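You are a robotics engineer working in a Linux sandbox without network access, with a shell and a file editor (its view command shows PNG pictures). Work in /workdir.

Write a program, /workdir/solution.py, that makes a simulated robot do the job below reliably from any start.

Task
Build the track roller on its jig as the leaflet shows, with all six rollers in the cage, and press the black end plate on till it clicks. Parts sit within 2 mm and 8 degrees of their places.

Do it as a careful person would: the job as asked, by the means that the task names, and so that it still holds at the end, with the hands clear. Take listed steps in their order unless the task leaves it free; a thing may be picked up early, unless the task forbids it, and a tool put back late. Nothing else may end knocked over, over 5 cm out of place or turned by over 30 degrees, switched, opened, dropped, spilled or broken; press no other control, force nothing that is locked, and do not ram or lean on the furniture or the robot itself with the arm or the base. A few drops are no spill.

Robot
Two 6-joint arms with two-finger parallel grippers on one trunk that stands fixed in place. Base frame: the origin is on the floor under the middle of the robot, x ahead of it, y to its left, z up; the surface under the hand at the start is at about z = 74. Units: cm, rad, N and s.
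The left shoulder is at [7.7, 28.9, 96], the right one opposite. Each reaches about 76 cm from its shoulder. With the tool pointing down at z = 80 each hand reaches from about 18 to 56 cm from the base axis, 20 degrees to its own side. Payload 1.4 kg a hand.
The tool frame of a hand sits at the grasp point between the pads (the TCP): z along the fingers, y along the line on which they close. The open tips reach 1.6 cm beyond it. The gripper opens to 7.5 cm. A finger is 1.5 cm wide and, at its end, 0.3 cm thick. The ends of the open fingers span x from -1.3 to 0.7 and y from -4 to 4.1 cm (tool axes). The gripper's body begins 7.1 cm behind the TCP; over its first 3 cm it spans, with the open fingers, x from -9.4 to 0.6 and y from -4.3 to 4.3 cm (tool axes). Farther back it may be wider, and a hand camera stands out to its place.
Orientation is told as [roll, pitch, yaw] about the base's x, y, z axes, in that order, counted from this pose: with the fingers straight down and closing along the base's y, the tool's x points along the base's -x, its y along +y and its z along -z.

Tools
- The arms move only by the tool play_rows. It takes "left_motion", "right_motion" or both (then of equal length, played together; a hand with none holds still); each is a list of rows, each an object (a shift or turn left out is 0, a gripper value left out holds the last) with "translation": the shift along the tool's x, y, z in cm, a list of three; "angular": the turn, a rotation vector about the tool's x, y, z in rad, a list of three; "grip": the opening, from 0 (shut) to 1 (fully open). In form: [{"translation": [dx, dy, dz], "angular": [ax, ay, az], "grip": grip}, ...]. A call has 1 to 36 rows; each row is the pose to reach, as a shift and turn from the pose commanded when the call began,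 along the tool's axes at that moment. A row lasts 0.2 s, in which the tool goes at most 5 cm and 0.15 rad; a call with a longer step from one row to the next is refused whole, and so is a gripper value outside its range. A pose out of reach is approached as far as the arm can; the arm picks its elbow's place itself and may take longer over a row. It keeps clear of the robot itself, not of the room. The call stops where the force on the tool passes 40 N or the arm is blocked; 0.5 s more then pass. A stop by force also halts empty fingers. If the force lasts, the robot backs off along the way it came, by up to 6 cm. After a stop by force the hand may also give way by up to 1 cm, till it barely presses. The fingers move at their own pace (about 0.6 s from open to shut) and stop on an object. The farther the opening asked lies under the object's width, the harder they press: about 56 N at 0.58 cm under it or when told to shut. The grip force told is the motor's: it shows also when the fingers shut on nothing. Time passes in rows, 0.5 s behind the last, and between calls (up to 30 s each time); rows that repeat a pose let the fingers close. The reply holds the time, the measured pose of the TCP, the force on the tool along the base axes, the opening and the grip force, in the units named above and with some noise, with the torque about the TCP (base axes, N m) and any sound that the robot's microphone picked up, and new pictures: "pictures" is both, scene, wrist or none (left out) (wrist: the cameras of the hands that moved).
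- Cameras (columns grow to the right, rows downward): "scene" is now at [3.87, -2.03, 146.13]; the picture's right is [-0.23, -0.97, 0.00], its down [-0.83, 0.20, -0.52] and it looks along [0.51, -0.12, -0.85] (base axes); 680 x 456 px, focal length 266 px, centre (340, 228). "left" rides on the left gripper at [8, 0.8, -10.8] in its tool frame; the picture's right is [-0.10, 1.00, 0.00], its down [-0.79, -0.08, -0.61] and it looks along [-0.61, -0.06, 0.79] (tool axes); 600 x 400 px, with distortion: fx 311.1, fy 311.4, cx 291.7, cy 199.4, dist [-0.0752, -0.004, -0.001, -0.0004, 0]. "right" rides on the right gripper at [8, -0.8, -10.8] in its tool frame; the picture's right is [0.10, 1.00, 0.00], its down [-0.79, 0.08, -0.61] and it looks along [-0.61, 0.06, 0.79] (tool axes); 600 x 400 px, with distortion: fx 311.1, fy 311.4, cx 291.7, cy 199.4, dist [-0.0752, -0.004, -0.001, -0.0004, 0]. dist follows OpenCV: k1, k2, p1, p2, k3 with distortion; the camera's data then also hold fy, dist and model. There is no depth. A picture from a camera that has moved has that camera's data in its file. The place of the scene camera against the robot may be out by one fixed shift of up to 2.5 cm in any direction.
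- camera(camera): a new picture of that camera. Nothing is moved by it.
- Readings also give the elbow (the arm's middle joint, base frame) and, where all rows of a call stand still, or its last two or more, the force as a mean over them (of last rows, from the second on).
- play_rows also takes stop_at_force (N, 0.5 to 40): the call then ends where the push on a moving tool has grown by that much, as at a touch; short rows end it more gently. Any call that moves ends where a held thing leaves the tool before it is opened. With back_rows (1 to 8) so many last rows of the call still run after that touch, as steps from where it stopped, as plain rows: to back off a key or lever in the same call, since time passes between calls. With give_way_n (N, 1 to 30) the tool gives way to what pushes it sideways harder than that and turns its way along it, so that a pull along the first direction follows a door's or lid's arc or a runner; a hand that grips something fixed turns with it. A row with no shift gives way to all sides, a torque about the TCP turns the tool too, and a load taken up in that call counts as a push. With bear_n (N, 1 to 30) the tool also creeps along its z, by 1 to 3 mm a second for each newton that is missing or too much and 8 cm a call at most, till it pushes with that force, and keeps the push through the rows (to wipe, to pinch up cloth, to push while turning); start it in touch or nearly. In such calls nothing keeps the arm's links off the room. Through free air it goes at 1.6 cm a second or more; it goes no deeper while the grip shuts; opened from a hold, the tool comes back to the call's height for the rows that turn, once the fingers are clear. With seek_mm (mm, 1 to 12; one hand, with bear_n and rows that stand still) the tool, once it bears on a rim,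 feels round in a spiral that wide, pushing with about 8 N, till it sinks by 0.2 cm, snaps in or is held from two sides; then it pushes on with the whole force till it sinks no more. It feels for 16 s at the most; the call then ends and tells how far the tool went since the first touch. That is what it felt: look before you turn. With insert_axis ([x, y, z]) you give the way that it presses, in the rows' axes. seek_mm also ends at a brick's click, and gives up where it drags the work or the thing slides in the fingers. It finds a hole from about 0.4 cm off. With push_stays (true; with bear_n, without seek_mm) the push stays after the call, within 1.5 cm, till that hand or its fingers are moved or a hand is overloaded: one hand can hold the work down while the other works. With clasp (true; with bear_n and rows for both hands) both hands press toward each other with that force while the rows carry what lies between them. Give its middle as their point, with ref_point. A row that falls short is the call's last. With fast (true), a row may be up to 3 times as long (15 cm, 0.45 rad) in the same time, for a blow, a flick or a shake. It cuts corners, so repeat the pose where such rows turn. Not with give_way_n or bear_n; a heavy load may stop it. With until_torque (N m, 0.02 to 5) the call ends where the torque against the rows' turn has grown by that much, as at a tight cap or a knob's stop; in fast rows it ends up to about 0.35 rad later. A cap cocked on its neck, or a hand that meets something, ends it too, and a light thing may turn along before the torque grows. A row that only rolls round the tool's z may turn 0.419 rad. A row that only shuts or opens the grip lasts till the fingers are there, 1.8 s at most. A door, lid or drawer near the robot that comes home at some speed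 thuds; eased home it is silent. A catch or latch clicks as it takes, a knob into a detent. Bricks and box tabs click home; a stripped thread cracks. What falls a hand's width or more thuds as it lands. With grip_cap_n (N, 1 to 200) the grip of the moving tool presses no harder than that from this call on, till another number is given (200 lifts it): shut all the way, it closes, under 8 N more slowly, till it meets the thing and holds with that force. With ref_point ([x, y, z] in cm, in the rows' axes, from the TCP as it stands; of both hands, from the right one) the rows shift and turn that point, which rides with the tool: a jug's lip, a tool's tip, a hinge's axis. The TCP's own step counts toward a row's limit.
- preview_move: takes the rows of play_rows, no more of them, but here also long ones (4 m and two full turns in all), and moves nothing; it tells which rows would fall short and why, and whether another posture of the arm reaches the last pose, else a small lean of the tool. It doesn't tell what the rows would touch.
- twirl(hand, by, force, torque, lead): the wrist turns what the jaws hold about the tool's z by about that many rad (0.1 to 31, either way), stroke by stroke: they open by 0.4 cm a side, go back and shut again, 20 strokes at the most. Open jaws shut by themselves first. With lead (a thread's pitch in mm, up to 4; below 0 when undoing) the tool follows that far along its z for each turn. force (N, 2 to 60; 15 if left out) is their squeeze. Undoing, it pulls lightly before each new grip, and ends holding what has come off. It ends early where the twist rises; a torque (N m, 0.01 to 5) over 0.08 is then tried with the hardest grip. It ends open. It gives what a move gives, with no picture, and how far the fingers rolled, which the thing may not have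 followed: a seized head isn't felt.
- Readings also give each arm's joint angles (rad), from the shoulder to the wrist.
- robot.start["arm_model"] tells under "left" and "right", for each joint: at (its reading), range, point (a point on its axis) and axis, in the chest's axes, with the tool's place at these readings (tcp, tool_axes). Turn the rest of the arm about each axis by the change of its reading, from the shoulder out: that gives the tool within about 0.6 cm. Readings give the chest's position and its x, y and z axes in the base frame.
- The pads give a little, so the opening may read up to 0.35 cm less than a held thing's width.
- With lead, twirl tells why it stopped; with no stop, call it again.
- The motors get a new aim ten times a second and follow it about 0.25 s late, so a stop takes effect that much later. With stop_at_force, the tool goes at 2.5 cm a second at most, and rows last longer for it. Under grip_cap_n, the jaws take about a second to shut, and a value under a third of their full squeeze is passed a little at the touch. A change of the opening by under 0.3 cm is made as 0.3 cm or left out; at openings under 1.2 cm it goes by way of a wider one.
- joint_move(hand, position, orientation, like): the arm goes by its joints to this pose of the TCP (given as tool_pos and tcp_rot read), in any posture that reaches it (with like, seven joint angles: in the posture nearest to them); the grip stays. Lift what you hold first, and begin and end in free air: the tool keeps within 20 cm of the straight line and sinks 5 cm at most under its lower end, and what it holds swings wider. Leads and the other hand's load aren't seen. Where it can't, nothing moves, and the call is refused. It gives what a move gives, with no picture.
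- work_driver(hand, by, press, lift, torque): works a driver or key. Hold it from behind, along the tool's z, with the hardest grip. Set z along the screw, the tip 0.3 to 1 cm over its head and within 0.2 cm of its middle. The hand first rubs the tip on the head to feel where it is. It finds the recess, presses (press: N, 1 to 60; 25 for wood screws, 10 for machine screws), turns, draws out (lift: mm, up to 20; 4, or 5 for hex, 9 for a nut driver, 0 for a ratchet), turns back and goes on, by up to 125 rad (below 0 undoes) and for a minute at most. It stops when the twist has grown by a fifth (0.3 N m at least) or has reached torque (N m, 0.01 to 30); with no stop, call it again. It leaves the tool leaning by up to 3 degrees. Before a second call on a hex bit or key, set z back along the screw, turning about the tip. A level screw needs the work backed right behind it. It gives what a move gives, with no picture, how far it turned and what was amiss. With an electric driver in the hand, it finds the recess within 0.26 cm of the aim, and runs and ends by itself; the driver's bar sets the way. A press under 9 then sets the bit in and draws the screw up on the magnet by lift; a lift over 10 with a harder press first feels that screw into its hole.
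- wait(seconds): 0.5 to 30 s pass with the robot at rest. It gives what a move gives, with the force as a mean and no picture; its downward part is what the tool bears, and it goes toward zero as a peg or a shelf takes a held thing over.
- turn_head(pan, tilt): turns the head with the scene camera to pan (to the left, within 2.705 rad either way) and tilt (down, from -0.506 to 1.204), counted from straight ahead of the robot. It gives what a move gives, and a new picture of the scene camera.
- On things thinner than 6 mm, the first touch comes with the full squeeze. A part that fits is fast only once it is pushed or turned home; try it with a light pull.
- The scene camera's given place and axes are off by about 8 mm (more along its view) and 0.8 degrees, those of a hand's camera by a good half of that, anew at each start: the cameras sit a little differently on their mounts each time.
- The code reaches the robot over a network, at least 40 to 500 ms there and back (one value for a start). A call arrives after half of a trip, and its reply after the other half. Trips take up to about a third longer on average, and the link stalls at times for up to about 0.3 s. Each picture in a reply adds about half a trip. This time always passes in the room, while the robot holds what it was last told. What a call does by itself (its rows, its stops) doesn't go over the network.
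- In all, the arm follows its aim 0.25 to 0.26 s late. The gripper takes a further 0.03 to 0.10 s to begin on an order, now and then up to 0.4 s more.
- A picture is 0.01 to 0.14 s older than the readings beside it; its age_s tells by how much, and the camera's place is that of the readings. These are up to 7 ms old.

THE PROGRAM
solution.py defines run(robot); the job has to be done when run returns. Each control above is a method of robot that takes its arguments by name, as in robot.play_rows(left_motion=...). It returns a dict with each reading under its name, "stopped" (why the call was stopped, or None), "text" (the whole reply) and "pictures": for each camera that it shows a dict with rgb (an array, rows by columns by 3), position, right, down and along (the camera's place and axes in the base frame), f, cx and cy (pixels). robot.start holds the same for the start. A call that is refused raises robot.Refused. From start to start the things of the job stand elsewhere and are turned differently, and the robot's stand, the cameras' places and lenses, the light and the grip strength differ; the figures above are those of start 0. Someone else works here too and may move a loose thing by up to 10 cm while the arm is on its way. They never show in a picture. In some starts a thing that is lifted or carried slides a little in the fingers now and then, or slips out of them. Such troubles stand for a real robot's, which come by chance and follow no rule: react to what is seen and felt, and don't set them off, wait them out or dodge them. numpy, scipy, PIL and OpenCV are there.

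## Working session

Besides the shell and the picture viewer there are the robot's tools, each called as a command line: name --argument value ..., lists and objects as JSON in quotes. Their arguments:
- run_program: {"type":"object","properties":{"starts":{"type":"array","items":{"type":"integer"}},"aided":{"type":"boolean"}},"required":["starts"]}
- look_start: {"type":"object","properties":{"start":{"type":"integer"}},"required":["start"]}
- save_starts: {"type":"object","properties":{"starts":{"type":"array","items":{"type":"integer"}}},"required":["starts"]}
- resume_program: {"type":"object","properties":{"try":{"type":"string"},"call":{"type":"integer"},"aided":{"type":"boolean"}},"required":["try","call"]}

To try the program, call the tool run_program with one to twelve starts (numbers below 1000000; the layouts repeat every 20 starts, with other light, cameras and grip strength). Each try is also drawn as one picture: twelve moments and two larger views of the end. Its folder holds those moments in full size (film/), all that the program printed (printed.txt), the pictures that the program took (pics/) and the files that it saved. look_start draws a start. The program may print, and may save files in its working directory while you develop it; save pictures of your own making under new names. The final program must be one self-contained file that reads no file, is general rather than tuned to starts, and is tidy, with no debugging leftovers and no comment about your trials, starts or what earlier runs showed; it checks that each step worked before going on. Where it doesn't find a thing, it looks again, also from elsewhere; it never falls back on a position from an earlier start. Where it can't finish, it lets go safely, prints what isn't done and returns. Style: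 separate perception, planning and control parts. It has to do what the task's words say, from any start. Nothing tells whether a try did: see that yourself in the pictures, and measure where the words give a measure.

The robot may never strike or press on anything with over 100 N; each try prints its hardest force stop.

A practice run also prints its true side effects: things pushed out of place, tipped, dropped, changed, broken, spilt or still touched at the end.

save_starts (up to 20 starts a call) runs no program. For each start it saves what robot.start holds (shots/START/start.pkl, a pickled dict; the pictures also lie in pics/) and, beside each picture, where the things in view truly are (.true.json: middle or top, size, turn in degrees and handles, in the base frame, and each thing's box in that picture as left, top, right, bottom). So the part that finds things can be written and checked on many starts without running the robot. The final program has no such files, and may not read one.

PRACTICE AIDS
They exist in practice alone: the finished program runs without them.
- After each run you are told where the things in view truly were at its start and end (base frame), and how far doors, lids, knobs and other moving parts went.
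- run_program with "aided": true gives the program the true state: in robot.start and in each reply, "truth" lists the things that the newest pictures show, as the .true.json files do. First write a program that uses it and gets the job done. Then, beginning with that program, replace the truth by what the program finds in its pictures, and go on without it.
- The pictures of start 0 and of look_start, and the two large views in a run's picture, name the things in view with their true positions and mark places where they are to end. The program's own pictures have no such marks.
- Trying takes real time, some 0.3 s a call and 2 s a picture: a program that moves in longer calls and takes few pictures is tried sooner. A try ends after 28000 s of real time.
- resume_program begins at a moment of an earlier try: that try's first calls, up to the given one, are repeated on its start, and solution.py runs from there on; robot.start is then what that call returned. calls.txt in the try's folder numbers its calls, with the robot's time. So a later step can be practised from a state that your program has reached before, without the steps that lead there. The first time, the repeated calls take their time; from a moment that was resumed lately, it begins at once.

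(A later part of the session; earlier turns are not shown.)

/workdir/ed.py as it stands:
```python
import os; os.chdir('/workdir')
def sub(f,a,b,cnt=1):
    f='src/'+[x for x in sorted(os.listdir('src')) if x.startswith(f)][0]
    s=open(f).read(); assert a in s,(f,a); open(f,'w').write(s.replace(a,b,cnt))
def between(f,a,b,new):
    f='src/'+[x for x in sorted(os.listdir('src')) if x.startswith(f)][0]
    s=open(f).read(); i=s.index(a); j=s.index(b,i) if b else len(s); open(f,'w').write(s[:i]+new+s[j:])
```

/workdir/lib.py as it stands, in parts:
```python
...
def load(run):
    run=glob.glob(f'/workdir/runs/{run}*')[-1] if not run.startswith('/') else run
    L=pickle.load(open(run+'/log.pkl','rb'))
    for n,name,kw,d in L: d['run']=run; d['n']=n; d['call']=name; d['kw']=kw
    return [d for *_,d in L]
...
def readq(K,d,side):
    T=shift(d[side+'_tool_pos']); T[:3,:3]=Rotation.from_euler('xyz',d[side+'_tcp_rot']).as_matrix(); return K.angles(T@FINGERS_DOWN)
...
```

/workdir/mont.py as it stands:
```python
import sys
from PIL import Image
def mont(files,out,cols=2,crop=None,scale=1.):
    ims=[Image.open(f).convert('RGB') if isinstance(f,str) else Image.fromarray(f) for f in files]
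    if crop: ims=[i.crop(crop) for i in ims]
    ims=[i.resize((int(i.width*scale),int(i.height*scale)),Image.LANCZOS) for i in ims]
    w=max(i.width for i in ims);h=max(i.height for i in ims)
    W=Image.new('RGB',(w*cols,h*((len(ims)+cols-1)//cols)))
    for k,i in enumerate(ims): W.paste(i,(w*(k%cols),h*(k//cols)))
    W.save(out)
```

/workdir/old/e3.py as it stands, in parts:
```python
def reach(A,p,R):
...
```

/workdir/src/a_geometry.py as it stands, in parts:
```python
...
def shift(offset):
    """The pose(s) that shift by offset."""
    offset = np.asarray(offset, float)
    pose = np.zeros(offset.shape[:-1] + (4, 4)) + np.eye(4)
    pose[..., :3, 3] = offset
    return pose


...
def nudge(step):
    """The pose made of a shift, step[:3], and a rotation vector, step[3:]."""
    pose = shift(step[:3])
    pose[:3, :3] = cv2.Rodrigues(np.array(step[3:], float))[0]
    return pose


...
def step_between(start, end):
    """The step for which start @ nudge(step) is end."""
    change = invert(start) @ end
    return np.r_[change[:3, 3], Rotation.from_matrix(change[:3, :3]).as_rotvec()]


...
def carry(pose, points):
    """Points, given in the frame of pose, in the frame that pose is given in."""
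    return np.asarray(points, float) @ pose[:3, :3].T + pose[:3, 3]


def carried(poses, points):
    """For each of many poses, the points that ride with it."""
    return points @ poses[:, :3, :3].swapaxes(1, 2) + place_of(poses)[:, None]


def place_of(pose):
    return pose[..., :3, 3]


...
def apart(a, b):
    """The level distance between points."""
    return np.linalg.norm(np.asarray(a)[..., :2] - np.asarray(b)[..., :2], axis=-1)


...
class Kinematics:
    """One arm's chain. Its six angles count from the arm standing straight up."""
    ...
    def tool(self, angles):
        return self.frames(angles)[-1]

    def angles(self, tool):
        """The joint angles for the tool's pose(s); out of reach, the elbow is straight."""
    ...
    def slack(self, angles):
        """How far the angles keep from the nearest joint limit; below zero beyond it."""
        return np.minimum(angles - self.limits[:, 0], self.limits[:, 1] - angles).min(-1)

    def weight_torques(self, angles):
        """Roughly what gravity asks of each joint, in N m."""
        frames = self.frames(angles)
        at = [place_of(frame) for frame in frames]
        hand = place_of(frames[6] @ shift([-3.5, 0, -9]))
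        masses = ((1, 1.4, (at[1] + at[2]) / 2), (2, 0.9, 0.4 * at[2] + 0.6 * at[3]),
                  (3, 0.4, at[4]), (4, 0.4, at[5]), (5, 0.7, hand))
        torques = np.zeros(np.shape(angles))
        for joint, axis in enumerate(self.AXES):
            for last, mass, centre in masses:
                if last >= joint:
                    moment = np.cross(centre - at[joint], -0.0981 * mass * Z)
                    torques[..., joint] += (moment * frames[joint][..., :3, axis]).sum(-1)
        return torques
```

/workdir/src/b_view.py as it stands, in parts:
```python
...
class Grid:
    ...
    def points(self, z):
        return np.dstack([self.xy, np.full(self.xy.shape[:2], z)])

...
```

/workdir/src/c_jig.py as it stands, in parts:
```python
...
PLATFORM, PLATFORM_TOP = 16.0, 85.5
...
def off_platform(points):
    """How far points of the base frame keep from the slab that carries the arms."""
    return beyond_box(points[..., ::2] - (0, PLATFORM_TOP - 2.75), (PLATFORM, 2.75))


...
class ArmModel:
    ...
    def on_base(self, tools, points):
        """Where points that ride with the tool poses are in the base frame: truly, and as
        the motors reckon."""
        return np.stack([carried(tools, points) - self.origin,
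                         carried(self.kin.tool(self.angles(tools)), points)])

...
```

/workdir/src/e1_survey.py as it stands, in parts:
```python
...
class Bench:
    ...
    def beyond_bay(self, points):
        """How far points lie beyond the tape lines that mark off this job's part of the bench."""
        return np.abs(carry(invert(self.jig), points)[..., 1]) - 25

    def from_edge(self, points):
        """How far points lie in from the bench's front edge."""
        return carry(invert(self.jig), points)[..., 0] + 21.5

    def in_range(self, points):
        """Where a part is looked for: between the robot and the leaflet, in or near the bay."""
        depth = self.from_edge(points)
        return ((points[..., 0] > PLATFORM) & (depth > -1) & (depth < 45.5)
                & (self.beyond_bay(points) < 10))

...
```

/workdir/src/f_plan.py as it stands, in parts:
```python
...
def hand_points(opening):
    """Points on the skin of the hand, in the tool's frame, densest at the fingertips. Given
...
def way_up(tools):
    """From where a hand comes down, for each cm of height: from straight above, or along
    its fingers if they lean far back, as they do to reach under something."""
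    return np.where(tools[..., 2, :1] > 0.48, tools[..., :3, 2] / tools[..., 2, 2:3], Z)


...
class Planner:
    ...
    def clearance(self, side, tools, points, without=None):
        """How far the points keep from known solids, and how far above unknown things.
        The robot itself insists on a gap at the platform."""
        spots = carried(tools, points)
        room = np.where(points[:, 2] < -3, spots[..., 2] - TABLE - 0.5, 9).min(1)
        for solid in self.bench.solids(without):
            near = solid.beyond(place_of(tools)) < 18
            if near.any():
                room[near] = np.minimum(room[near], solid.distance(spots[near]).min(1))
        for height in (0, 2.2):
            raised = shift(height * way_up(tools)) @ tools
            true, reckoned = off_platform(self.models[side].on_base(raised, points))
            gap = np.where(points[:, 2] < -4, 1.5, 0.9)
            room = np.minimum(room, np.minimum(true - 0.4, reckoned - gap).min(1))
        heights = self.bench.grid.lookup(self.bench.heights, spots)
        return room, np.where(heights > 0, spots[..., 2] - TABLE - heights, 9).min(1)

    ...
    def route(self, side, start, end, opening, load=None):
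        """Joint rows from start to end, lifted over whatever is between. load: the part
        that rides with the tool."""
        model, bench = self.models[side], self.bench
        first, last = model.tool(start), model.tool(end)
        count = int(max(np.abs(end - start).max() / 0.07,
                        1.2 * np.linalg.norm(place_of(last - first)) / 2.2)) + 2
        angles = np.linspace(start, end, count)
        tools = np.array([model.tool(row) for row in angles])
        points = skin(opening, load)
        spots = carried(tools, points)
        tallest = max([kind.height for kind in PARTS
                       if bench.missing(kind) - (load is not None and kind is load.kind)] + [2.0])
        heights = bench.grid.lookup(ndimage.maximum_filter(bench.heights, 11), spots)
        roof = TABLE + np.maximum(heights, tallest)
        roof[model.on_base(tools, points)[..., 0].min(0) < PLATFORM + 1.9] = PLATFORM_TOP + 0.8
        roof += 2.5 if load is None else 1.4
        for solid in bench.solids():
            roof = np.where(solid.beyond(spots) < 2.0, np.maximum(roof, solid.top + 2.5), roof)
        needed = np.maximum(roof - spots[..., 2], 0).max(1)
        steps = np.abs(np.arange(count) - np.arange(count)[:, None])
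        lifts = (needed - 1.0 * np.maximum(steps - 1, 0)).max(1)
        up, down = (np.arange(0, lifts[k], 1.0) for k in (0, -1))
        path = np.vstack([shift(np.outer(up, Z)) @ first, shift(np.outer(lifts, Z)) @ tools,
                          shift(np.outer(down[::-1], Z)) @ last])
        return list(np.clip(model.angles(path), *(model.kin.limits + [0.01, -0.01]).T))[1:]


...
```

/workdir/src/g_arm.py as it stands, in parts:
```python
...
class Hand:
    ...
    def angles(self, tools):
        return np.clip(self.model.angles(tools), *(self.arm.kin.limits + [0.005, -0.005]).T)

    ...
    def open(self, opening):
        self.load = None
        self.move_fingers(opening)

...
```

```bash
cd /workdir; cat > t88.py <<'E'
from lib import *
# integrate commands to see how far the command lies from the reading
for run in sys.argv[1:]:
    L=load(run)
    for side in ('left','right'):
        K=Kinematics(L[0],side); cmd=K.tool(readq(K,L[0],side)); rows_=[]
        for d in L[1:]:
            rows=d['kw'].get(side+'_motion')
            if not rows: continue
            r=rows[-1]; cmd=cmd@nudge(np.r_[r['translation'],r['angular']])
            q=readq(K,d,side); T=K.tool(q); P=hand_points(d[side+'_width'])
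            g=off_platform(carry(T,P)).min(); gc=off_platform(carry(cmd,P)).min()
            bad='out of reach' in d['text']
            if g<2.3 or bad: print(run,side,d['n'],place_of(T).round(1),'cmd-read',(place_of(cmd)-place_of(T)).round(2),'gap read %.2f cmd %.2f'%(g,gc),'BAD' if bad else '')
            if bad or d['stopped']: break
E
python t88.py 048_start1824 048_start1844 048_start1864 048_start1884 048_start1924 048_start1944
```

```text
048_start1824 right 279 [24.2  2.1 81. ] cmd-read [-0.09 -0.41 -0.99] gap read 2.09 cmd 1.57 
048_start1824 right 384 [ 19.2 -12.8  80.4] cmd-read [-0.22  0.07 -0.33] gap read 1.89 cmd 1.82 
048_start1824 right 385 [ 19.2 -12.8  80.4] cmd-read [-0.26  0.06 -0.28] gap read 1.97 cmd 1.84 
048_start1824 right 386 [ 17.7 -12.9  77.9] cmd-read [-0.47 -0.05 -0.37] gap read 1.90 cmd 1.73 
048_start1824 right 387 [ 17.7 -12.8  77.8] cmd-read [-0.47 -0.06 -0.36] gap read 1.91 cmd 1.73 
048_start1824 right 388 [ 17.6 -12.6  77.9] cmd-read [-0.59  0.01 -0.43] gap read 1.85 cmd 1.63 
048_start1824 right 389 [ 17.4 -12.5  77.8] cmd-read [-0.48 -0.   -0.39] gap read 1.68 cmd 1.56 
048_start1824 right 390 [ 17.4 -12.5  77.8] cmd-read [-0.4   0.02 -0.43] gap read 1.63 cmd 1.61 
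048_start1824 right 391 [ 17.5 -12.5  77.8] cmd-read [-0.49  0.04 -0.36] gap read 1.80 cmd 1.67 
048_start1824 right 392 [ 17.5 -12.5  77.7] cmd-read [-0.48  0.03 -0.35] gap read 1.80 cmd 1.67 
048_start1824 right 393 [ 16.5 -12.5  76.1] cmd-read [-0.6  -0.   -0.38] gap read 1.73 cmd 1.50 
048_start1824 right 394 [ 16.3 -12.5  76.1] cmd-read [-0.47  0.03 -0.35] gap read 1.70 cmd 1.51 
048_start1824 right 395 [ 16.3 -12.5  76.1] cmd-read [-0.46  0.03 -0.35] gap read 1.69 cmd 1.51 
048_start1844 left 506 [ 18.4 -13.7  79.2] cmd-read [-0.88 -0.81  0.89] gap read 1.62 cmd 0.42 BAD
048_start1844 right 214 [24.2  2.2 81. ] cmd-read [ 0.03 -0.39 -1.1 ] gap read 2.10 cmd 1.68 
048_start1844 right 576 [ 17.3 -12.9  77.8] cmd-read [-0.54  0.14 -0.43] gap read 1.61 cmd 1.42 
048_start1844 right 577 [ 17.3 -12.9  77.7] cmd-read [-0.52  0.15 -0.41] gap read 1.60 cmd 1.42 
048_start1844 right 578 [ 17.3 -12.8  77.7] cmd-read [-0.49  0.07 -0.41] gap read 1.58 cmd 1.44 
048_start1844 right 579 [ 17.5 -12.9  77.8] cmd-read [-0.61  0.11 -0.4 ] gap read 1.72 cmd 1.48 
048_start1844 right 580 [ 17.4 -12.8  77.9] cmd-read [-0.6   0.07 -0.5 ] gap read 1.61 cmd 1.42 
048_start1844 right 581 [ 17.4 -12.8  77.8] cmd-read [-0.59  0.05 -0.47] gap read 1.62 cmd 1.42 
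048_start1844 right 582 [ 16.1 -12.8  76.1] cmd-read [-0.49  0.07 -0.47] gap read 1.47 cmd 1.29 
048_start1844 right 583 [ 16.  -12.8  76. ] cmd-read [-0.41  0.02 -0.41] gap read 1.44 cmd 1.31 
048_start1844 right 584 [ 16.  -12.8  76. ] cmd-read [-0.41  0.01 -0.41] gap read 1.45 cmd 1.31 
048_start1864 right 270 [24.1  2.2 81. ] cmd-read [-0.06 -0.47 -1.06] gap read 2.13 cmd 1.56 
048_start1864 right 342 [ 19.5 -12.6  80.5] cmd-read [-0.47  0.05 -0.65] gap read 2.13 cmd 1.94 
048_start1864 right 343 [ 19.5 -12.6  80.5] cmd-read [-0.47  0.03 -0.62] gap read 2.18 cmd 1.98 
048_start1864 right 344 [ 17.6 -12.8  77.6] cmd-read [-0.7   0.02 -0.47] gap read 1.87 cmd 1.57 
048_start1864 right 345 [ 17.5 -12.7  77.6] cmd-read [-0.68 -0.03 -0.45] gap read 1.86 cmd 1.57 
048_start1864 right 346 [ 17.3 -12.7  77.8] cmd-read [-0.6  -0.01 -0.47] gap read 1.57 cmd 1.34 
048_start1864 right 347 [ 17.4 -12.7  77.8] cmd-read [-0.61 -0.02 -0.45] gap read 1.64 cmd 1.42 
048_start1864 right 348 [ 17.4 -12.7  77.8] cmd-read [-0.61 -0.02 -0.45] gap read 1.64 cmd 1.42 
048_start1864 right 349 [ 16.3 -12.8  76. ] cmd-read [-0.72 -0.   -0.38] gap read 1.69 cmd 1.28 
048_start1864 right 350 [ 16.3 -12.7  76. ] cmd-read [-0.66 -0.07 -0.36] gap read 1.69 cmd 1.30 
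048_start1864 right 351 [ 16.3 -12.7  76. ] cmd-read [-0.65 -0.06 -0.36] gap read 1.68 cmd 1.30 
048_start1884 left 328 [ 18.6 -13.3  78.3] cmd-read [-0.46 -0.51  0.79] gap read 2.30 cmd 1.47 
048_start1884 left 329 [ 18.2 -13.6  78.8] cmd-read [-0.9  -0.69  0.84] gap read 1.74 cmd 0.56 BAD
048_start1884 right 161 [24.2  2.2 80.9] cmd-read [-0.06 -0.47 -1.02] gap read 2.08 cmd 1.61 
048_start1884 right 321 [ 18.9 -12.8  88.4] cmd-read [-0.03 -0.32 -0.48] gap read 1.69 cmd 1.33 
048_start1884 right 322 [ 18.9 -12.8  88.4] cmd-read [-0.04 -0.35 -0.48] gap read 1.69 cmd 1.33 
048_start1924 left 353 [ 20.2 -13.7  83.1] cmd-read [-0.01 -0.65 -0.27] gap read 2.24 cmd 2.13 
048_start1924 left 354 [ 20.2 -14.   82.2] cmd-read [-0.38  0.09 -1.29] gap read 2.29 cmd 1.83 
048_start1924 left 358 [ 18.3 -13.5  79.1] cmd-read [-0.94 -0.9   0.63] gap read 1.63 cmd 0.54 BAD
048_start1924 right 166 [24.3  2.2 80.8] cmd-read [-0.22 -0.39 -0.96] gap read 2.14 cmd 1.52 
048_start1924 right 350 [ 19.3 -13.9  88.6] cmd-read [-0.2  -0.24 -0.58] gap read 1.53 cmd 0.98 
048_start1924 right 351 [ 19.3 -13.9  88.6] cmd-read [-0.2  -0.25 -0.56] gap read 1.51 cmd 0.98 
048_start1924 right 457 [ 17.4 -12.8  77.7] cmd-read [-0.67 -0.01 -0.44] gap read 1.75 cmd 1.47 
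048_start1924 right 458 [ 17.4 -12.8  77.7] cmd-read [-0.67 -0.02 -0.43] gap read 1.75 cmd 1.47 
048_start1924 right 459 [ 17.2 -12.9  77.8] cmd-read [-0.61  0.06 -0.43] gap read 1.54 cmd 1.30 
048_start1924 right 460 [ 17.4 -12.8  77.8] cmd-read [-0.68  0.06 -0.43] gap read 1.64 cmd 1.35 
048_start1924 right 461 [ 17.4 -12.8  77.8] cmd-read [-0.67  0.06 -0.41] gap read 1.64 cmd 1.35 
048_start1924 right 462 [ 16.1 -13.   76. ] cmd-read [-0.65  0.16 -0.27] gap read 1.58 cmd 1.19 
048_start1924 right 463 [ 16.1 -12.9  76. ] cmd-read [-0.58  0.1  -0.27] gap read 1.52 cmd 1.20 
048_start1924 right 464 [ 16.1 -12.9  76. ] cmd-read [-0.58  0.1  -0.27] gap read 1.52 cmd 1.20 
048_start1944 left 353 [ 17.7 -14.7  88.9] cmd-read [ 0.25  0.35 -1.63] gap read 2.22 cmd 0.86 
048_start1944 left 354 [ 17.7 -14.6  88.9] cmd-read [ 0.24  0.35 -1.62] gap read 2.22 cmd 0.86 
048_start1944 right 206 [24.2  2.1 80.8] cmd-read [-0.2  -0.43 -0.92] gap read 2.05 cmd 1.55 
048_start1944 right 357 [ 19.2 -12.5  80.5] cmd-read [-0.42  0.07 -0.4 ] gap read 1.93 cmd 1.71 
048_start1944 right 358 [ 19.3 -12.6  80.4] cmd-read [-0.45  0.1  -0.35] gap read 2.00 cmd 1.72 
048_start1944 right 359 [ 17.5 -12.8  77.8] cmd-read [-0.67 -0.   -0.3 ] gap read 1.78 cmd 1.46 
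048_start1944 right 360 [ 17.5 -12.8  77.7] cmd-read [-0.67 -0.01 -0.29] gap read 1.79 cmd 1.46 
048_start1944 right 361 [ 17.2 -12.9  77.9] cmd-read [-0.6   0.13 -0.41] gap read 1.47 cmd 1.25 
048_start1944 right 362 [ 17.3 -12.8  77.8] cmd-read [-0.63  0.1  -0.38] gap read 1.61 cmd 1.33 
048_start1944 right 363 [ 17.3 -12.8  77.8] cmd-read [-0.63  0.1  -0.37] gap read 1.61 cmd 1.33 
048_start1944 right 364 [ 16.1 -12.8  76.1] cmd-read [-0.56  0.13 -0.31] gap read 1.49 cmd 1.17 
048_start1944 right 365 [ 16.1 -12.8  76. ] cmd-read [-0.55  0.08 -0.3 ] gap read 1.49 cmd 1.18 
048_start1944 right 366 [ 16.1 -12.8  76. ] cmd-read [-0.54  0.08 -0.3 ] gap read 1.48 cmd 1.18 
```

```bash
cd /workdir; grep -n 'limits' src/*.py | cut -c1-150; python - <<'E'
from ed import *
sub('a_','''    def weight_torques(self, angles):''','''    def confine(self, angles, slack):
        """The nearest angles with that much slack. An arm that is too straight draws in."""
        lacking = np.maximum(self.limits[2, 0] + slack - angles[..., 2:3], 0)
        share = self.fore / (self.upper + self.fore)
        drawn_in = angles + lacking * [0, -share, 1, share - 1, 0, 0]
        return np.clip(drawn_in, *(self.limits + [slack, -slack]).T)

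    def weight_torques(self, angles):''')
sub('g_','np.clip(self.model.angles(tools), *(self.arm.kin.limits + [0.005, -0.005]).T)','self.arm.kin.confine(self.model.angles(tools), 0.005)')
sub('f_','list(np.clip(model.angles(path), *(model.kin.limits + [0.01, -0.01]).T))[1:]','list(model.kin.confine(model.angles(path), 0.01))[1:]')
sub('f_','''        """How far the points keep from known solids, and how far above unknown things.
        The robot itself insists on a gap at the platform."""
        spots = carried(tools, points)
''','''        """How far the points keep from known solids, and how far above unknown things.
        The robot itself insists on a gap at the platform. It goes by the command, which lies
        the farther from the hand the farther the arm reaches."""
        model, spots = self.models[side], carried(tools, points)
''')
sub('f_','''        for height in (0, 2.2):
            raised = shift(height * way_up(tools)) @ tools
            true, reckoned = off_platform(self.models[side].on_base(raised, points))
            gap = np.where(points[:, 2] < -4, 1.5, 0.9)
''','''        reach = apart(place_of(tools), model.kin.base)
        gap = np.where(points[:, 2] < -4, 1.0, 0.4) + 0.028 * reach[:, None]
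        for height in (0, 2.2):
            raised = shift(height * way_up(tools)) @ tools
            true, reckoned = off_platform(model.on_base(raised, points))
''')
sub('e1','''        """Where a part is looked for: between the robot and the leaflet, in or near the bay."""
        depth = self.from_edge(points)
        return ((points[..., 0] > PLATFORM) & (depth > -1) & (depth < 45.5)
                & (self.beyond_bay(points) < 10))''','''        """Where a part is looked for: from the bench's edge to the leaflet, in or near the bay."""
        depth = self.from_edge(points)
        return ((points[..., 0] > PLATFORM - 5) & (depth > -1) & (depth < 45.5)
                & (self.beyond_bay(points) < 10))''')
E
cat > t89.py <<'E'
from lib import *
st=pickle.load(open('/workdir/shots/0/start.pkl','rb')); K=Kinematics(st,'left'); print(K.base,K.upper,K.fore,K.link,K.limits)
T=K.tool(np.array([-1.08,1.09,0.5,1.75,0.43,-0.48]))
for h in (0,1,2,4,6):
    q=K.angles(shift(h*Z)@T); print(h,q,place_of(K.tool(K.confine(q,.01))),place_of(K.tool(np.clip(q,*K.limits.T))),np.degrees(np.linalg.norm(step_between(T,K.tool(K.confine(q,.01)))[3:])))
E
python t89.py
```

```text
src/a_geometry.py:154:        self.limits = np.sort(angles[:, None] + sense[:, None] * room, axis=1)
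src/a_geometry.py:155:        self.limits[2, 0] = max(self.limits[2, 0], self.LEAST_BEND)
src/a_geometry.py:189:        return np.minimum(angles - self.limits[:, 0], self.limits[:, 1] - angles).min(-1)
src/f_plan.py:382:        return list(np.clip(model.angles(path), *(model.kin.limits + [0.01, -0.01]).T))[1:]
src/g_arm.py:128:        return np.clip(self.model.angles(tools), *(self.arm.kin.limits + [0.005, -0.005]).T)
[ 6. 30. 96.] 26.40136928267168 25.222799210238342 7.39896103111819 [[-3.019  2.583]
 [-1.536  2.059]
 [ 0.47   2.814]
 [-1.296  1.776]
 [-1.536  1.536]
 [-2.059  2.06 ]]
0 [-1.08  1.09  0.5   1.75  0.43 -0.48] [ 18.305 -11.647  87.249] [ 18.305 -11.647  87.249] 1.379586065387853e-14
1 [-1.08  1.09  0.46  1.79  0.43 -0.48] [ 18.385 -11.795  88.11 ] [ 18.347 -11.725  87.97 ] 0.7886907378579266
2 [-1.08   1.094  0.413  1.833  0.43  -0.48 ] [ 18.452 -11.922  88.891] [ 18.333 -11.698  87.817] 1.8873015283045598
4 [-1.08   1.119  0.284  1.937  0.43  -0.48 ] [ 18.565 -12.133  90.436] [ 18.228 -11.502  86.78 ] 4.048382214327217
6 [-1.08   1.221  0.     2.119  0.43  -0.48 ] [ 18.648 -12.289  91.951] [ 17.688 -10.491  82.726] 6.156739538156767
```

```bash
cd /workdir && ls && wc -l src/*.py && cat mk.sh final.sh && ls bak
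```

```text
H.pkl
S.pkl
S17.pkl
a.png
al.pkl
b.png
bak
base.py
c.png
cal.pkl
cap.pkl
chk.py
dev.py
dev_data.py
dev_drop.py
dev_ghost.py
dev_pinch.py
dev_roll.py
dev_topple.py
dev_turn.py
e1.py
e2.py
e3.py
e4.py
e5.py
ed.py
ev.py
final.sh
insp.pkl
iv.pkl
lay.py
ld.pkl
lib.py
mk.sh
mont.py
old
oor.pkl
pics
rec.pkl
rec2.pkl
replay.py
rl.pkl
runs
shots
show.py
six.py
solution.py
src
st305.pkl
start0
strip.py
t1.py
t10.py
t11.py
t12.py
t13.py
t14.py
t15.py
t16.py
t17.py
t18.py
t19.py
t2.py
t20.py
t21.py
t22.py
t23.py
t24.py
t25.py
t26.py
t27.py
t28.py
t29.py
t3.py
t30.py
t31.py
t32.py
t33.py
t34.py
t35.py
t36.py
t37.py
t38.py
t39.py
t4.py
t40.py
t41.py
t42.py
t43.py
t44.py
t45.py
t46.py
t47.py
t48.py
t49.py
t5.py
t50.py
t51.py
t52.py
t53.py
t54.py
t55.py
t56.py
t57.py
t58.py
t59.py
t6.py
t60.py
t61.py
t62.py
t63.py
t64.py
t65.py
t66.py
t67.py
t68.py
t69.py
t69.txt
t7.py
t70.py
t71.py
t72.py
t73.py
t74.py
t75.py
t76.py
t77.py
t78.py
t79.py
t8.py
t80.py
t81.py
t82.py
t83.py
t84.py
t85.py
t86.py
t87.py
t88.py
t89.py
t9.py
tol.py
vis.py
wrapfmt.py
x1.py
x2.py
x3.py
   211 src/a_geometry.py
   305 src/b_view.py
   205 src/c_jig.py
   197 src/d_parts.py
   364 src/e1_survey.py
   203 src/e2_close.py
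   192 src/e3_astray.py
   400 src/f_plan.py
   209 src/g_arm.py
   731 src/h_job.py
  3017 total
cd /workdir; cat src/*.py dev.py > solution.py; python -c "import solution" && mkdir -p bak && tar czf bak/src_$(date +%d%H%M%S).tgz src
cd /workdir; cat src/*.py | grep -v '#dbg$' > solution.py; python -c "import solution" && ! grep -n dbg solution.py && wc -l solution.py
final_a.py
final_b.py
final_c.py
src_24152140.tgz
src_24153452.tgz
src_24153540.tgz
src_24154841.tgz
src_24163321.tgz
src_24165925.tgz
src_24185152.tgz
src_24200544.tgz
src_24205303.tgz
src_24211941.tgz
src_24212034.tgz
src_24212043.tgz
src_24221148.tgz
src_24221918.tgz
src_24225850.tgz
src_24231452.tgz
src_24235442.tgz
src_25010527.tgz
src_25014713.tgz
src_25031652.tgz
src_25043939.tgz
src_25045833.tgz
src_25051507.tgz
src_25051657.tgz
```

```bash
cd /workdir && cat src/f_plan.py
```

```text
# ======================================================================================
# Planning
# ======================================================================================

TILTS = np.radians([-33, -24, -12, 0, 8, 15, 22, 29, 36, 43, 50])
RIGHTING_TILTS = np.radians([(-25, 50), (-21, 53), (-17, 55)])
RISE = 2.5
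WORK_OPENING, PRESS_FORCE = 3.0, 30
ROLLER_TOLERANCE = 0.175


def hand_points(opening):
    """Points on the skin of the hand, in the tool's frame, densest at the fingertips. Given
    several openings, the fingers are there at each."""
    points = []
    for z in (TIP, 1.3, 1.0, 0.6, 0.1, -0.5, -1.2, -2.0, -2.7, -3.8, -4.7, -6.0):
        xs = np.linspace(finger_back(z), TIP_FRONT, 4 if z > 0 else 6)
        points += [(x, side * (gap / 2 + depth), z) for x, gap, side, depth
                   in product(xs, np.atleast_1d(opening), (1, -1), (0, finger_thickness(z)))]
    points += [(x, y, -7.1) for x in (-9.4, -6, -3, TIP_FRONT) for y in (-4.4, -2, 0, 2, 4.4)]
    points += [(x, y, z) for x, z in ((4, -10.1), (8, -10.1), (10.1, -12.2), (9, -15))
               for y in (-2.9, 0, 2.9)]
    points += [(-4.4 + 3.5 * x, 3.5 * y, z) for x, y, _ in spoke(np.arange(8) * np.pi / 4)
               for z in (-13, -18, -23)]
    return np.array(points)


def skin(opening, load=None):
    """Points on the hand and on the part it holds, in the tool's frame."""
    return np.vstack([hand_points(opening)] + ([carry(load.pose, load.kind.skin)] if load else []))


def stand_off(model, tool, points):
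    """How far the tool has to move out to pass the platform on its way up or down."""
    spots = model.on_base(tool[None], points)
    low = spots[spots[..., 2] < PLATFORM_TOP + 0.5]
    return float(np.max(PLATFORM + 2.3 - low[:, 0], initial=0))


def way_up(tools):
    """From where a hand comes down, for each cm of height: from straight above, or along
    its fingers if they lean far back, as they do to reach under something."""
    return np.where(tools[..., 2, :1] > 0.48, tools[..., :3, 2] / tools[..., 2, 2:3], Z)


def grasp_pose(kind, foot, yaw, tilt):
    """The tool pose(s) that hold a part whose underside is at foot."""
    yaw, tilt = np.broadcast_arrays(yaw, tilt)
    pad = 0.05 + 0.2 * np.clip(tilt / 0.5, -1, 1)
    if kind is FALLEN_ROLLER:
        pad = np.where(tilt <= RIGHTING_TILTS[-1, 0], 0.35, pad - 0.3)
    ahead = TIP * np.sin(tilt) - pad * np.cos(tilt)
    below = TIP * np.cos(tilt) + np.maximum(TIP_FRONT * np.sin(tilt), TIP_BACK * np.sin(tilt))
    point = foot - ahead[..., None] * spoke(yaw) + (kind.grip_height + below)[..., None] * Z
    return hand_pose(point, yaw, tilt)


def grasp_yaws(kind, pose):
    """The turns of the hand at which the fingers may take a part."""
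    if kind.facets:
        return heading_of(pose) + np.arange(kind.facets) * 2 * np.pi / kind.facets
    return np.radians(np.arange(0, 360, 10))


@dataclass
class Move:
    """A way to take a thing and put it down: the arm, its yaw and tilt at either end, and
    where the part is to be."""

    cost: float
    side: str = None
    take: tuple = None
    put: tuple = None
    goal: np.ndarray = None


class Planner:
    """Chooses arms, grasps and paths that keep clear of the bench's things. It shuns poses
    like those in failures."""

    TOO_COSTLY = 12.0

    def __init__(self, bench, models):
        self.bench, self.models = bench, models
        self.failures = {side: [] for side in models}

    def reach_cost(self, side, tools, rise):
        model = self.models[side]
        angles = model.angles(np.stack([tools, shift(rise * Z) @ tools]))
        slack = model.kin.slack(angles).min(0)
        contorted = (0.5 * angles[0, :, 4] ** 2
                     + 5 * ramp(-angles[0, :, 1], 0.35, 0.55) * ramp(angles[0, :, 2], 1.9, 2.15))
        return np.where(slack > 0.035, 2 * np.exp(-np.abs(slack) / 0.12) + contorted, np.inf)

    def clearance(self, side, tools, points, without=None):
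        """How far the points keep from known solids, and how far above unknown things.
        The robot itself insists on a gap at the platform. It goes by the command, which lies
        the farther from the hand the farther the arm reaches."""
        model, spots = self.models[side], carried(tools, points)
        room = np.where(points[:, 2] < -3, spots[..., 2] - TABLE - 0.5, 9).min(1)
        for solid in self.bench.solids(without):
            near = solid.beyond(place_of(tools)) < 18
            if near.any():
                room[near] = np.minimum(room[near], solid.distance(spots[near]).min(1))
        reach = apart(place_of(tools), model.kin.base)
        gap = np.where(points[:, 2] < -4, 1.0, 0.4) + 0.028 * reach[:, None]
        for height in (0, 2.2):
            raised = shift(height * way_up(tools)) @ tools
            true, reckoned = off_platform(model.on_base(raised, points))
            room = np.minimum(room, np.minimum(true - 0.4, reckoned - gap).min(1))
        heights = self.bench.grid.lookup(self.bench.heights, spots)
        return room, np.where(heights > 0, spots[..., 2] - TABLE - heights, 9).min(1)

    def sight_cost(self, side, tools, point, without=None):
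        """Above zero where something stands between the camera and the point."""
        model = self.models[side]
        eyes = place_of(tools @ model.mount())
        rays = point + (eyes[:, None] - point) * np.linspace(0.1, 1, 25)[:, None]
        room = np.min([solid.distance(rays) for solid in self.bench.solids(without)]
                      + [off_platform(rays - model.origin) - 0.5], axis=0)
        return ramp(-room.min(1), -1.0, 0.0)

    def cost(self, side, tools, opening, without=None, rise=6.0, dip=3.5):
        """How awkward each pose is for an arm; infinite where it can't be taken. dip: how far
        the hand may go below the height that unknown things could have."""
        costs = self.reach_cost(side, tools, rise)
        able = np.isfinite(costs)
        if able.any():
            room, headroom = self.clearance(side, tools[able], hand_points(opening), without)
            cramped = 0.8 / (np.clip(room, 0, 2) + 0.1) + 2 * np.maximum(1.5 - headroom, 0)
            costs[able] += np.where((room > 0.12) & (headroom > -dip), cramped, np.inf)
        for failed in self.failures[side]:
            alike = np.einsum("nij,ij->n", tools[:, :3, :3], failed[:3, :3]) > 1 + 2 * np.cos(0.4)
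            costs += 2.0 * (alike & (apart(place_of(tools), place_of(failed)) < 3.5))
        return costs

    def grasp_costs(self, side, kind, pose, tilts, opening, without=None):
        """For each tilt, the least cost of holding a part at pose, and the yaw for it."""
        yaws = grasp_yaws(kind, pose)
        tools = grasp_pose(kind, place_of(pose), yaws, tilts[:, None]).reshape(-1, 4, 4)
        costs = self.cost(side, tools, opening, without)
        raised = shift(2 * Z) @ tools
        costs += 2 * self.sight_cost(side, raised, place_of(pose) + (kind.height + 1) * Z, without)
        if apart(place_of(pose), self.bench.axis) < 3:
            jig = invert(raised @ self.models[side].mount()) @ self.bench.jig
            costs += 3 * ramp(-jig[:, 1, 3] / jig[:, 2, 3], 0.38, 0.6)
        costs = costs.reshape(len(tilts), -1)
        return costs.min(1), yaws[costs.argmin(1)]

    def mounting(self, thing, last_side=None):
        """The best move of a part onto the jig. A roller is best seen with the hand upright."""
        kind = thing.kind
        if kind is FALLEN_ROLLER or thing.askew or self.bench.failures_at(thing.foot) > 3:
            return Move(np.inf)
        goals = [seat @ shift(kind.fall * Z) for seat in self.bench.seats(kind)]
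        dislike = np.where(TILTS < 0.55, 3 * np.tan(0.6 + np.clip(TILTS, 0, 0.55)) - 2, np.inf)
        return self.transfer(thing, goals, last_side, dislike if kind is ROLLER else 0)

    def transfer(self, thing, goals, last_side=None, dislike=0):
        """The best move of a thing to one of the goal poses. dislike: a cost for each tilt."""
        best, kind = Move(np.inf), thing.kind
        openings = [release_opening(kind)] + [kind.grip_width] * (kind is ROLLER)
        for side in self.models:
            take, take_yaws = self.grasp_costs(side, kind, thing.pose, TILTS, kind.opening, thing)
            take += 4 * (TILTS - 0.1) ** 2 + dislike + 0.5 * (side != last_side)
            for goal in goals if np.isfinite(take).any() else ():
                put, put_yaws = self.grasp_costs(side, kind, goal, TILTS, openings, thing)
                k = np.argmin(take + put)
                if take[k] + put[k] < best.cost:
                    best = Move(take[k] + put[k], side,
                                (take_yaws[k], TILTS[k]), (put_yaws[k], TILTS[k]), goal)
        return best

    def righting(self, thing):
        """The best move that stands a fallen roller up, by tilting the hand that holds it."""
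        best, (first, last) = Move(np.inf), RIGHTING_TILTS.T
        yaws = np.radians(np.arange(0, 360, 15))
        for side in self.models:
            take, take_yaws = self.grasp_costs(side, FALLEN_ROLLER,
                                               thing.pose, first, ROLLER.opening, thing)
            for k in np.flatnonzero(np.isfinite(take)):
                for spot in self.free_spots(thing, 16):
                    tools = righted_pose(first[k], spot, yaws, last[k])
                    put = (self.cost(side, tools, ROLLER.opening, thing)
                           + 0.03 * apart(spot, thing.foot))
                    if take[k] + put.min() < best.cost:
                        best = Move(take[k] + put.min(), side, (take_yaws[k], first[k]),
                                    (yaws[put.argmin()], last[k]), upright(spot))
        return best

    def free_spots(self, thing, count):
        """Places on the bare table, within easy reach, with the most room round them."""
        bench = self.bench
        cells = bench.grid.points(TABLE)[::8, ::8]
        room = np.min([bench.distance_to((bench.heights > 0) | bench.scenery)[::8, ::8]]
                      + [solid.beyond(cells) for solid in bench.solids(thing)], axis=0)
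        reach = np.min([np.abs(apart(cells, model.kin.base) - 38)
                        for model in self.models.values()], axis=0)
        room = np.minimum(room, bench.from_edge(cells) - 2)
        fit = ((room > thing.kind.radius + 2.5) & (cells[..., 0] > PLATFORM + 10)
               & (apart(cells, bench.axis) > 11) & (bench.beyond_bay(cells) < -5)
               & bench.in_range(cells))
        worth = (np.minimum(room, 8) - 0.5 * np.maximum(reach - 4, 0)
                 - 0.1 * apart(cells, thing.foot))
        spots = []
        for spot in cells[fit][np.argsort(-worth[fit])]:
            if len(spots) < count and all(apart(spot, other) > 4 for other in spots + [thing.foot]):
                spots.append(spot)
        return spots

    def relay(self, thing, last_side=None):
        """The best move to a free spot, from where the next one will be easier."""
        goals = []
        for spot in self.free_spots(thing, 16):
            shoulder = min((model.kin.base for model in self.models.values()),
                           key=lambda base: apart(base, spot))
            goals.append(upright(spot, np.arctan2(*(spot - shoulder)[1::-1])))
        if thing.kind is FALLEN_ROLLER:
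            goals.sort(key=lambda goal: min(
                self.grasp_costs(side, thing.kind, goal,
                                 RIGHTING_TILTS[:, 0], ROLLER.opening, thing)[0].min()
                for side in self.models))
        return self.transfer(thing, goals[:4], last_side)

    def rescue(self, thing):
        """The arm and tool pose that take a part across its level diameter, however it lies, so
        that a tilt of the hand will set it up. A roller may have to be pinched lengthwise
        instead, or with the edges of the fingers."""
        kind, pose = thing.part, thing.as_part.pose
        small = kind is ROLLER
        turns, tilts, bites, slides = grid_of(
            np.radians(np.arange(0, 360, 10)), np.radians(np.arange(-35, 56, 5)),
            (-0.2, 0, 0.2, 0.4, 0.7), (0, -0.35, 0.35) if small else 0)
        yaws = heading_of(pose) + turns
        axes = pose[:3, 2] @ hand_pose(0 * Z, yaws, tilts)[:, :3, :3]
        skew = np.abs(axes[:, 1])
        lengthwise = (np.abs(np.sin(turns)) > 0.99) & (skew > 0.5) & small
        upright_tilts = np.arctan2(-axes[:, 0], -axes[:, 2])
        dislike = np.select([skew < 0.12, lengthwise],
                            [3 * (upright_tilts - 0.1) ** 2 + 20 * skew, 12], np.inf)
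        dislike += (np.interp(bites, (-0.2, 0.2, 0.7), (30 if small else np.inf, 3, 0))
                    + 8 * np.abs(slides))
        grips = carry(pose, np.outer(np.where(lengthwise, kind.height / 2, kind.waist), Z))
        tools = (hand_pose(grips, yaws, tilts)
                 @ shift(np.outer(bites - TIP, Z) + np.outer(slides, X)))
        tools, dislike = tools[np.isfinite(dislike)], dislike[np.isfinite(dislike)]
        costs = {side: dislike + self.cost(side, tools, rescue_opening(kind), thing)
                 for side in self.models}
        return self.cheapest(dict.fromkeys(costs, tools), costs)

    def shoving(self, thing):
        """The arm, and the tool's first and last pose, for pushing a roller out of a tight
        spot with the shut fingertips; Nones if there is no way."""
        ways, lengths, sides, turns, tilts = grid_of(
            np.radians(np.arange(0, 360, 12)), (1.3, 3.0, 6.0), (0, -0.5, 0.5, -0.9, 0.9),
            np.arange(4) * np.pi / 2, np.radians([-20, 0, 29]))
        ahead, foot = spoke(ways), self.bench.ground(thing.middle)
        if thing.part is not ROLLER or thing.middle[2] > foot[2] + 1.5:
            return None, None
        track = foot + 0.3 * Z + np.linspace(0, 1, 9)[:, None, None] * lengths[:, None] * ahead
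        room = np.min([self.bench.from_edge(track) - 4]
                      + [solid.beyond(track)
                         for solid in self.bench.solids(thing) if solid.top > foot[2]], axis=0)
        free = room.min(0) > min(room[0, 0], 1.0) - 0.1
        dislike = (3 * np.maximum(3 - room[-1], 0) + 0.3 * lengths
                   + 3 * np.abs(sides) + 4 * (tilts - 0.1) ** 2)
        tools = (hand_pose(foot + sides[:, None] * np.cross(Z, ahead), ways + turns, tilts)
                 @ shift(-TIP * Z))
        tools = shift(np.outer(0.35 + TIP_FRONT * np.abs(np.sin(tilts)), Z)) @ tools
        strokes = (shift(np.linspace(-1.9, lengths - 1.2, 5)[..., None] * ahead) @ tools)[:, free]
        costs = {side: dislike[free]
                 + np.max([self.cost(side, poses, 0, thing) for poses in strokes], axis=0)
                 for side in self.models}
        return self.cheapest(dict.fromkeys(costs, strokes[[0, -1]].swapaxes(0, 1)), costs)

    def unloading(self, side, load):
        """The tool pose that puts the held part on a free spot, as upright as may be; or None."""
        yaws, tilts = grid_of(np.radians(np.arange(0, 360, 20)),
                              np.radians(np.arange(-70, 76, 2.5)))
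        tools = hand_pose(0 * Z, yaws, tilts)
        parts = tools @ load.pose
        hand, part = (carried(*points)[..., 2].min(1) for points in (
            (tools, hand_points(FULL_OPENING)), (parts, load.kind.skin)))
        falls = np.maximum(part - hand + np.where(np.abs(tilts - 0.15) < 0.7, 0.15, 0.9), 0)
        leans = np.arccos(np.clip(parts[:, 2, 2], -1, 1))
        if load.kind is ROLLER:
            leans = np.minimum(leans, np.abs(leans - np.pi / 2) + 0.5)
        dislike = 10 * leans + 30 * np.maximum(leans - 1.15, 0) + 3 * falls
        tools = shift(np.outer(falls - part, Z) - place_of(parts) * (X + Y)) @ tools
        likely = dislike < dislike.min() + 4
        spots = self.free_spots(Thing(load.kind, upright(self.bench.axis)), 12)
        if not spots:
            return None
        tools = np.vstack([shift(spot) @ tools[likely] for spot in spots])
        costs = (np.tile(dislike[likely], len(spots))
                 + self.cost(side, tools, rescue_opening(load.kind)))
        return self.cheapest({side: tools}, {side: costs})[1]

    def over_work(self, height, opening, last_side=None, angle=0.0, line=0 * Z):
        """The arm and upright tool pose with the fingertips about the jig's axis, at a height
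        over the table, from which the hand can still turn by angle. line: the way along which
        the fingers should close."""
        yaws = np.radians(np.arange(0, 360, 10))
        tools = hand_pose(self.bench.axis + (height + TIP) * Z, yaws, 0 * yaws)
        costs = {side: 0.5 * (side != last_side) + 20 * (spoke(yaws) @ line) ** 2
                 + np.max([self.cost(side, shift(0.6 * Z) @ tools @ turn(2, -turned), opening)
                           for turned in (0, angle)], axis=0)
                 for side in self.models}
        return self.cheapest(dict.fromkeys(costs, tools), costs)

    @staticmethod
    def cheapest(tools, costs):
        """The arm and pose of the least cost; Nones if no arm can take any."""
        least, side = min((costs[side].min(initial=np.inf), side) for side in costs)
        return (side, tools[side][costs[side].argmin()]) if np.isfinite(least) else (None, None)

    def sweep(self):
        """Points whose close views cover the job's part of the bench, the nearest first."""
        points = carry(self.bench.jig, [(x, y, 0) for x in (-20, -7, 9) for y in (-17, 0, 17)])
        points[:, 0] = np.maximum(points[:, 0], PLATFORM + 5)
        return [point + 5 * Z for point in points]

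    def aimed(self, side, point, yaws, tilts, aims):
        """Tool poses in which the point lies at aims, given in the camera's frame."""
        return hand_pose(point, yaws, tilts) @ shift(-carry(self.models[side].mount(), aims))

    def viewpoint(self, point, reach, last_side=None, without=None, avoid=()):
        """The arm and tool pose for a steep, close look at what is within reach of a point, not
        from the places in avoid."""
        yaws, tilts, slopes, ranges = grid_of(
            np.radians(np.arange(0, 360, 15)), np.radians(np.arange(-25, 51, 12.5)),
            (-0.3, -0.17), max(17.5, 2.2 * reach) + np.array([0, 3.5, 7.5]))
        tools, costs = {}, {}
        for side, model in self.models.items():
            tools[side] = self.aimed(side, point, yaws, tilts,
                                     ranges[:, None] * (Z + np.outer(slopes, Y)))
            eyes = place_of(tools[side] @ model.mount())
            costs[side] = (self.cost(side, tools[side], FULL_OPENING, None, RISE, 0) + 0.15 * ranges
                           + 3 * apart(eyes, point) / np.maximum(eyes[:, 2] - point[2], 1)
                           + 8 * self.sight_cost(side, tools[side], point, without)
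                           + sum(4 * ramp(-np.linalg.norm(eyes - eye, axis=1), -12, -4)
                                 for eye in avoid)
                           + 1.5 * (side != last_side))
        return self.cheapest(tools, costs)

    def tour(self, side, count, rng):
        """Tool poses from which the arm's camera sees the jig in many different ways."""
        yaws, tilts, across, down, ranges = rng.uniform(
            (-np.pi, -0.4, -0.35, -0.38, 18), (np.pi, 0.6, 0.35, -0.25, 27), (4000, 5)).T
        aims = unit(np.c_[across, down, np.ones_like(down)]) * ranges[:, None]
        tools = self.aimed(side, self.bench.axis + Z, yaws, tilts, aims)
        tools = tools[self.reach_cost(side, tools, RISE) < 1.5]
        room, headroom = self.clearance(side, tools, hand_points(FULL_OPENING))
        tools = tools[(room > 3.0) & (headroom > 3.5) & (tools[:, 2, 3] > TABLE + 9)][:count]
        return tools[np.argsort(self.models[side].angles(tools)[:, 5])]

    def route(self, side, start, end, opening, load=None):
        """Joint rows from start to end, lifted over whatever is between. load: the part
        that rides with the tool."""
        model, bench = self.models[side], self.bench
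        first, last = model.tool(start), model.tool(end)
        count = int(max(np.abs(end - start).max() / 0.07,
                        1.2 * np.linalg.norm(place_of(last - first)) / 2.2)) + 2
        angles = np.linspace(start, end, count)
        tools = np.array([model.tool(row) for row in angles])
        points = skin(opening, load)
        spots = carried(tools, points)
        tallest = max([kind.height for kind in PARTS
                       if bench.missing(kind) - (load is not None and kind is load.kind)] + [2.0])
        heights = bench.grid.lookup(ndimage.maximum_filter(bench.heights, 11), spots)
        roof = TABLE + np.maximum(heights, tallest)
        roof[model.on_base(tools, points)[..., 0].min(0) < PLATFORM + 1.9] = PLATFORM_TOP + 0.8
        roof += 2.5 if load is None else 1.4
        for solid in bench.solids():
            roof = np.where(solid.beyond(spots) < 2.0, np.maximum(roof, solid.top + 2.5), roof)
        needed = np.maximum(roof - spots[..., 2], 0).max(1)
        steps = np.abs(np.arange(count) - np.arange(count)[:, None])
        lifts = (needed - 1.0 * np.maximum(steps - 1, 0)).max(1)
        up, down = (np.arange(0, lifts[k], 1.0) for k in (0, -1))
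        path = np.vstack([shift(np.outer(up, Z)) @ first, shift(np.outer(lifts, Z)) @ tools,
                          shift(np.outer(down[::-1], Z)) @ last])
        return list(model.kin.confine(model.angles(path), 0.01))[1:]


def release_opening(kind):
    return kind.grip_width + 0.6 if kind is ROLLER else kind.opening


def rescue_opening(kind):
    return min(2 * kind.radius + 2.0, FULL_OPENING)


def righted_pose(first_tilt, spot, yaw, tilt):
    """The tool pose(s) that stand a fallen roller, taken at first_tilt, on its edge at spot."""
    middle = carry(invert(grasp_pose(FALLEN_ROLLER, 0 * Z, 0.0, first_tilt)), ROLLER.radius * Z)
    lean = np.pi / 2 - (tilt - first_tilt)
    height = ROLLER.height / 2 * np.cos(lean) + ROLLER.radius * np.sin(lean)
    return hand_pose(spot + height * Z + 0 * spoke(yaw), yaw, tilt) @ shift(-middle)
```

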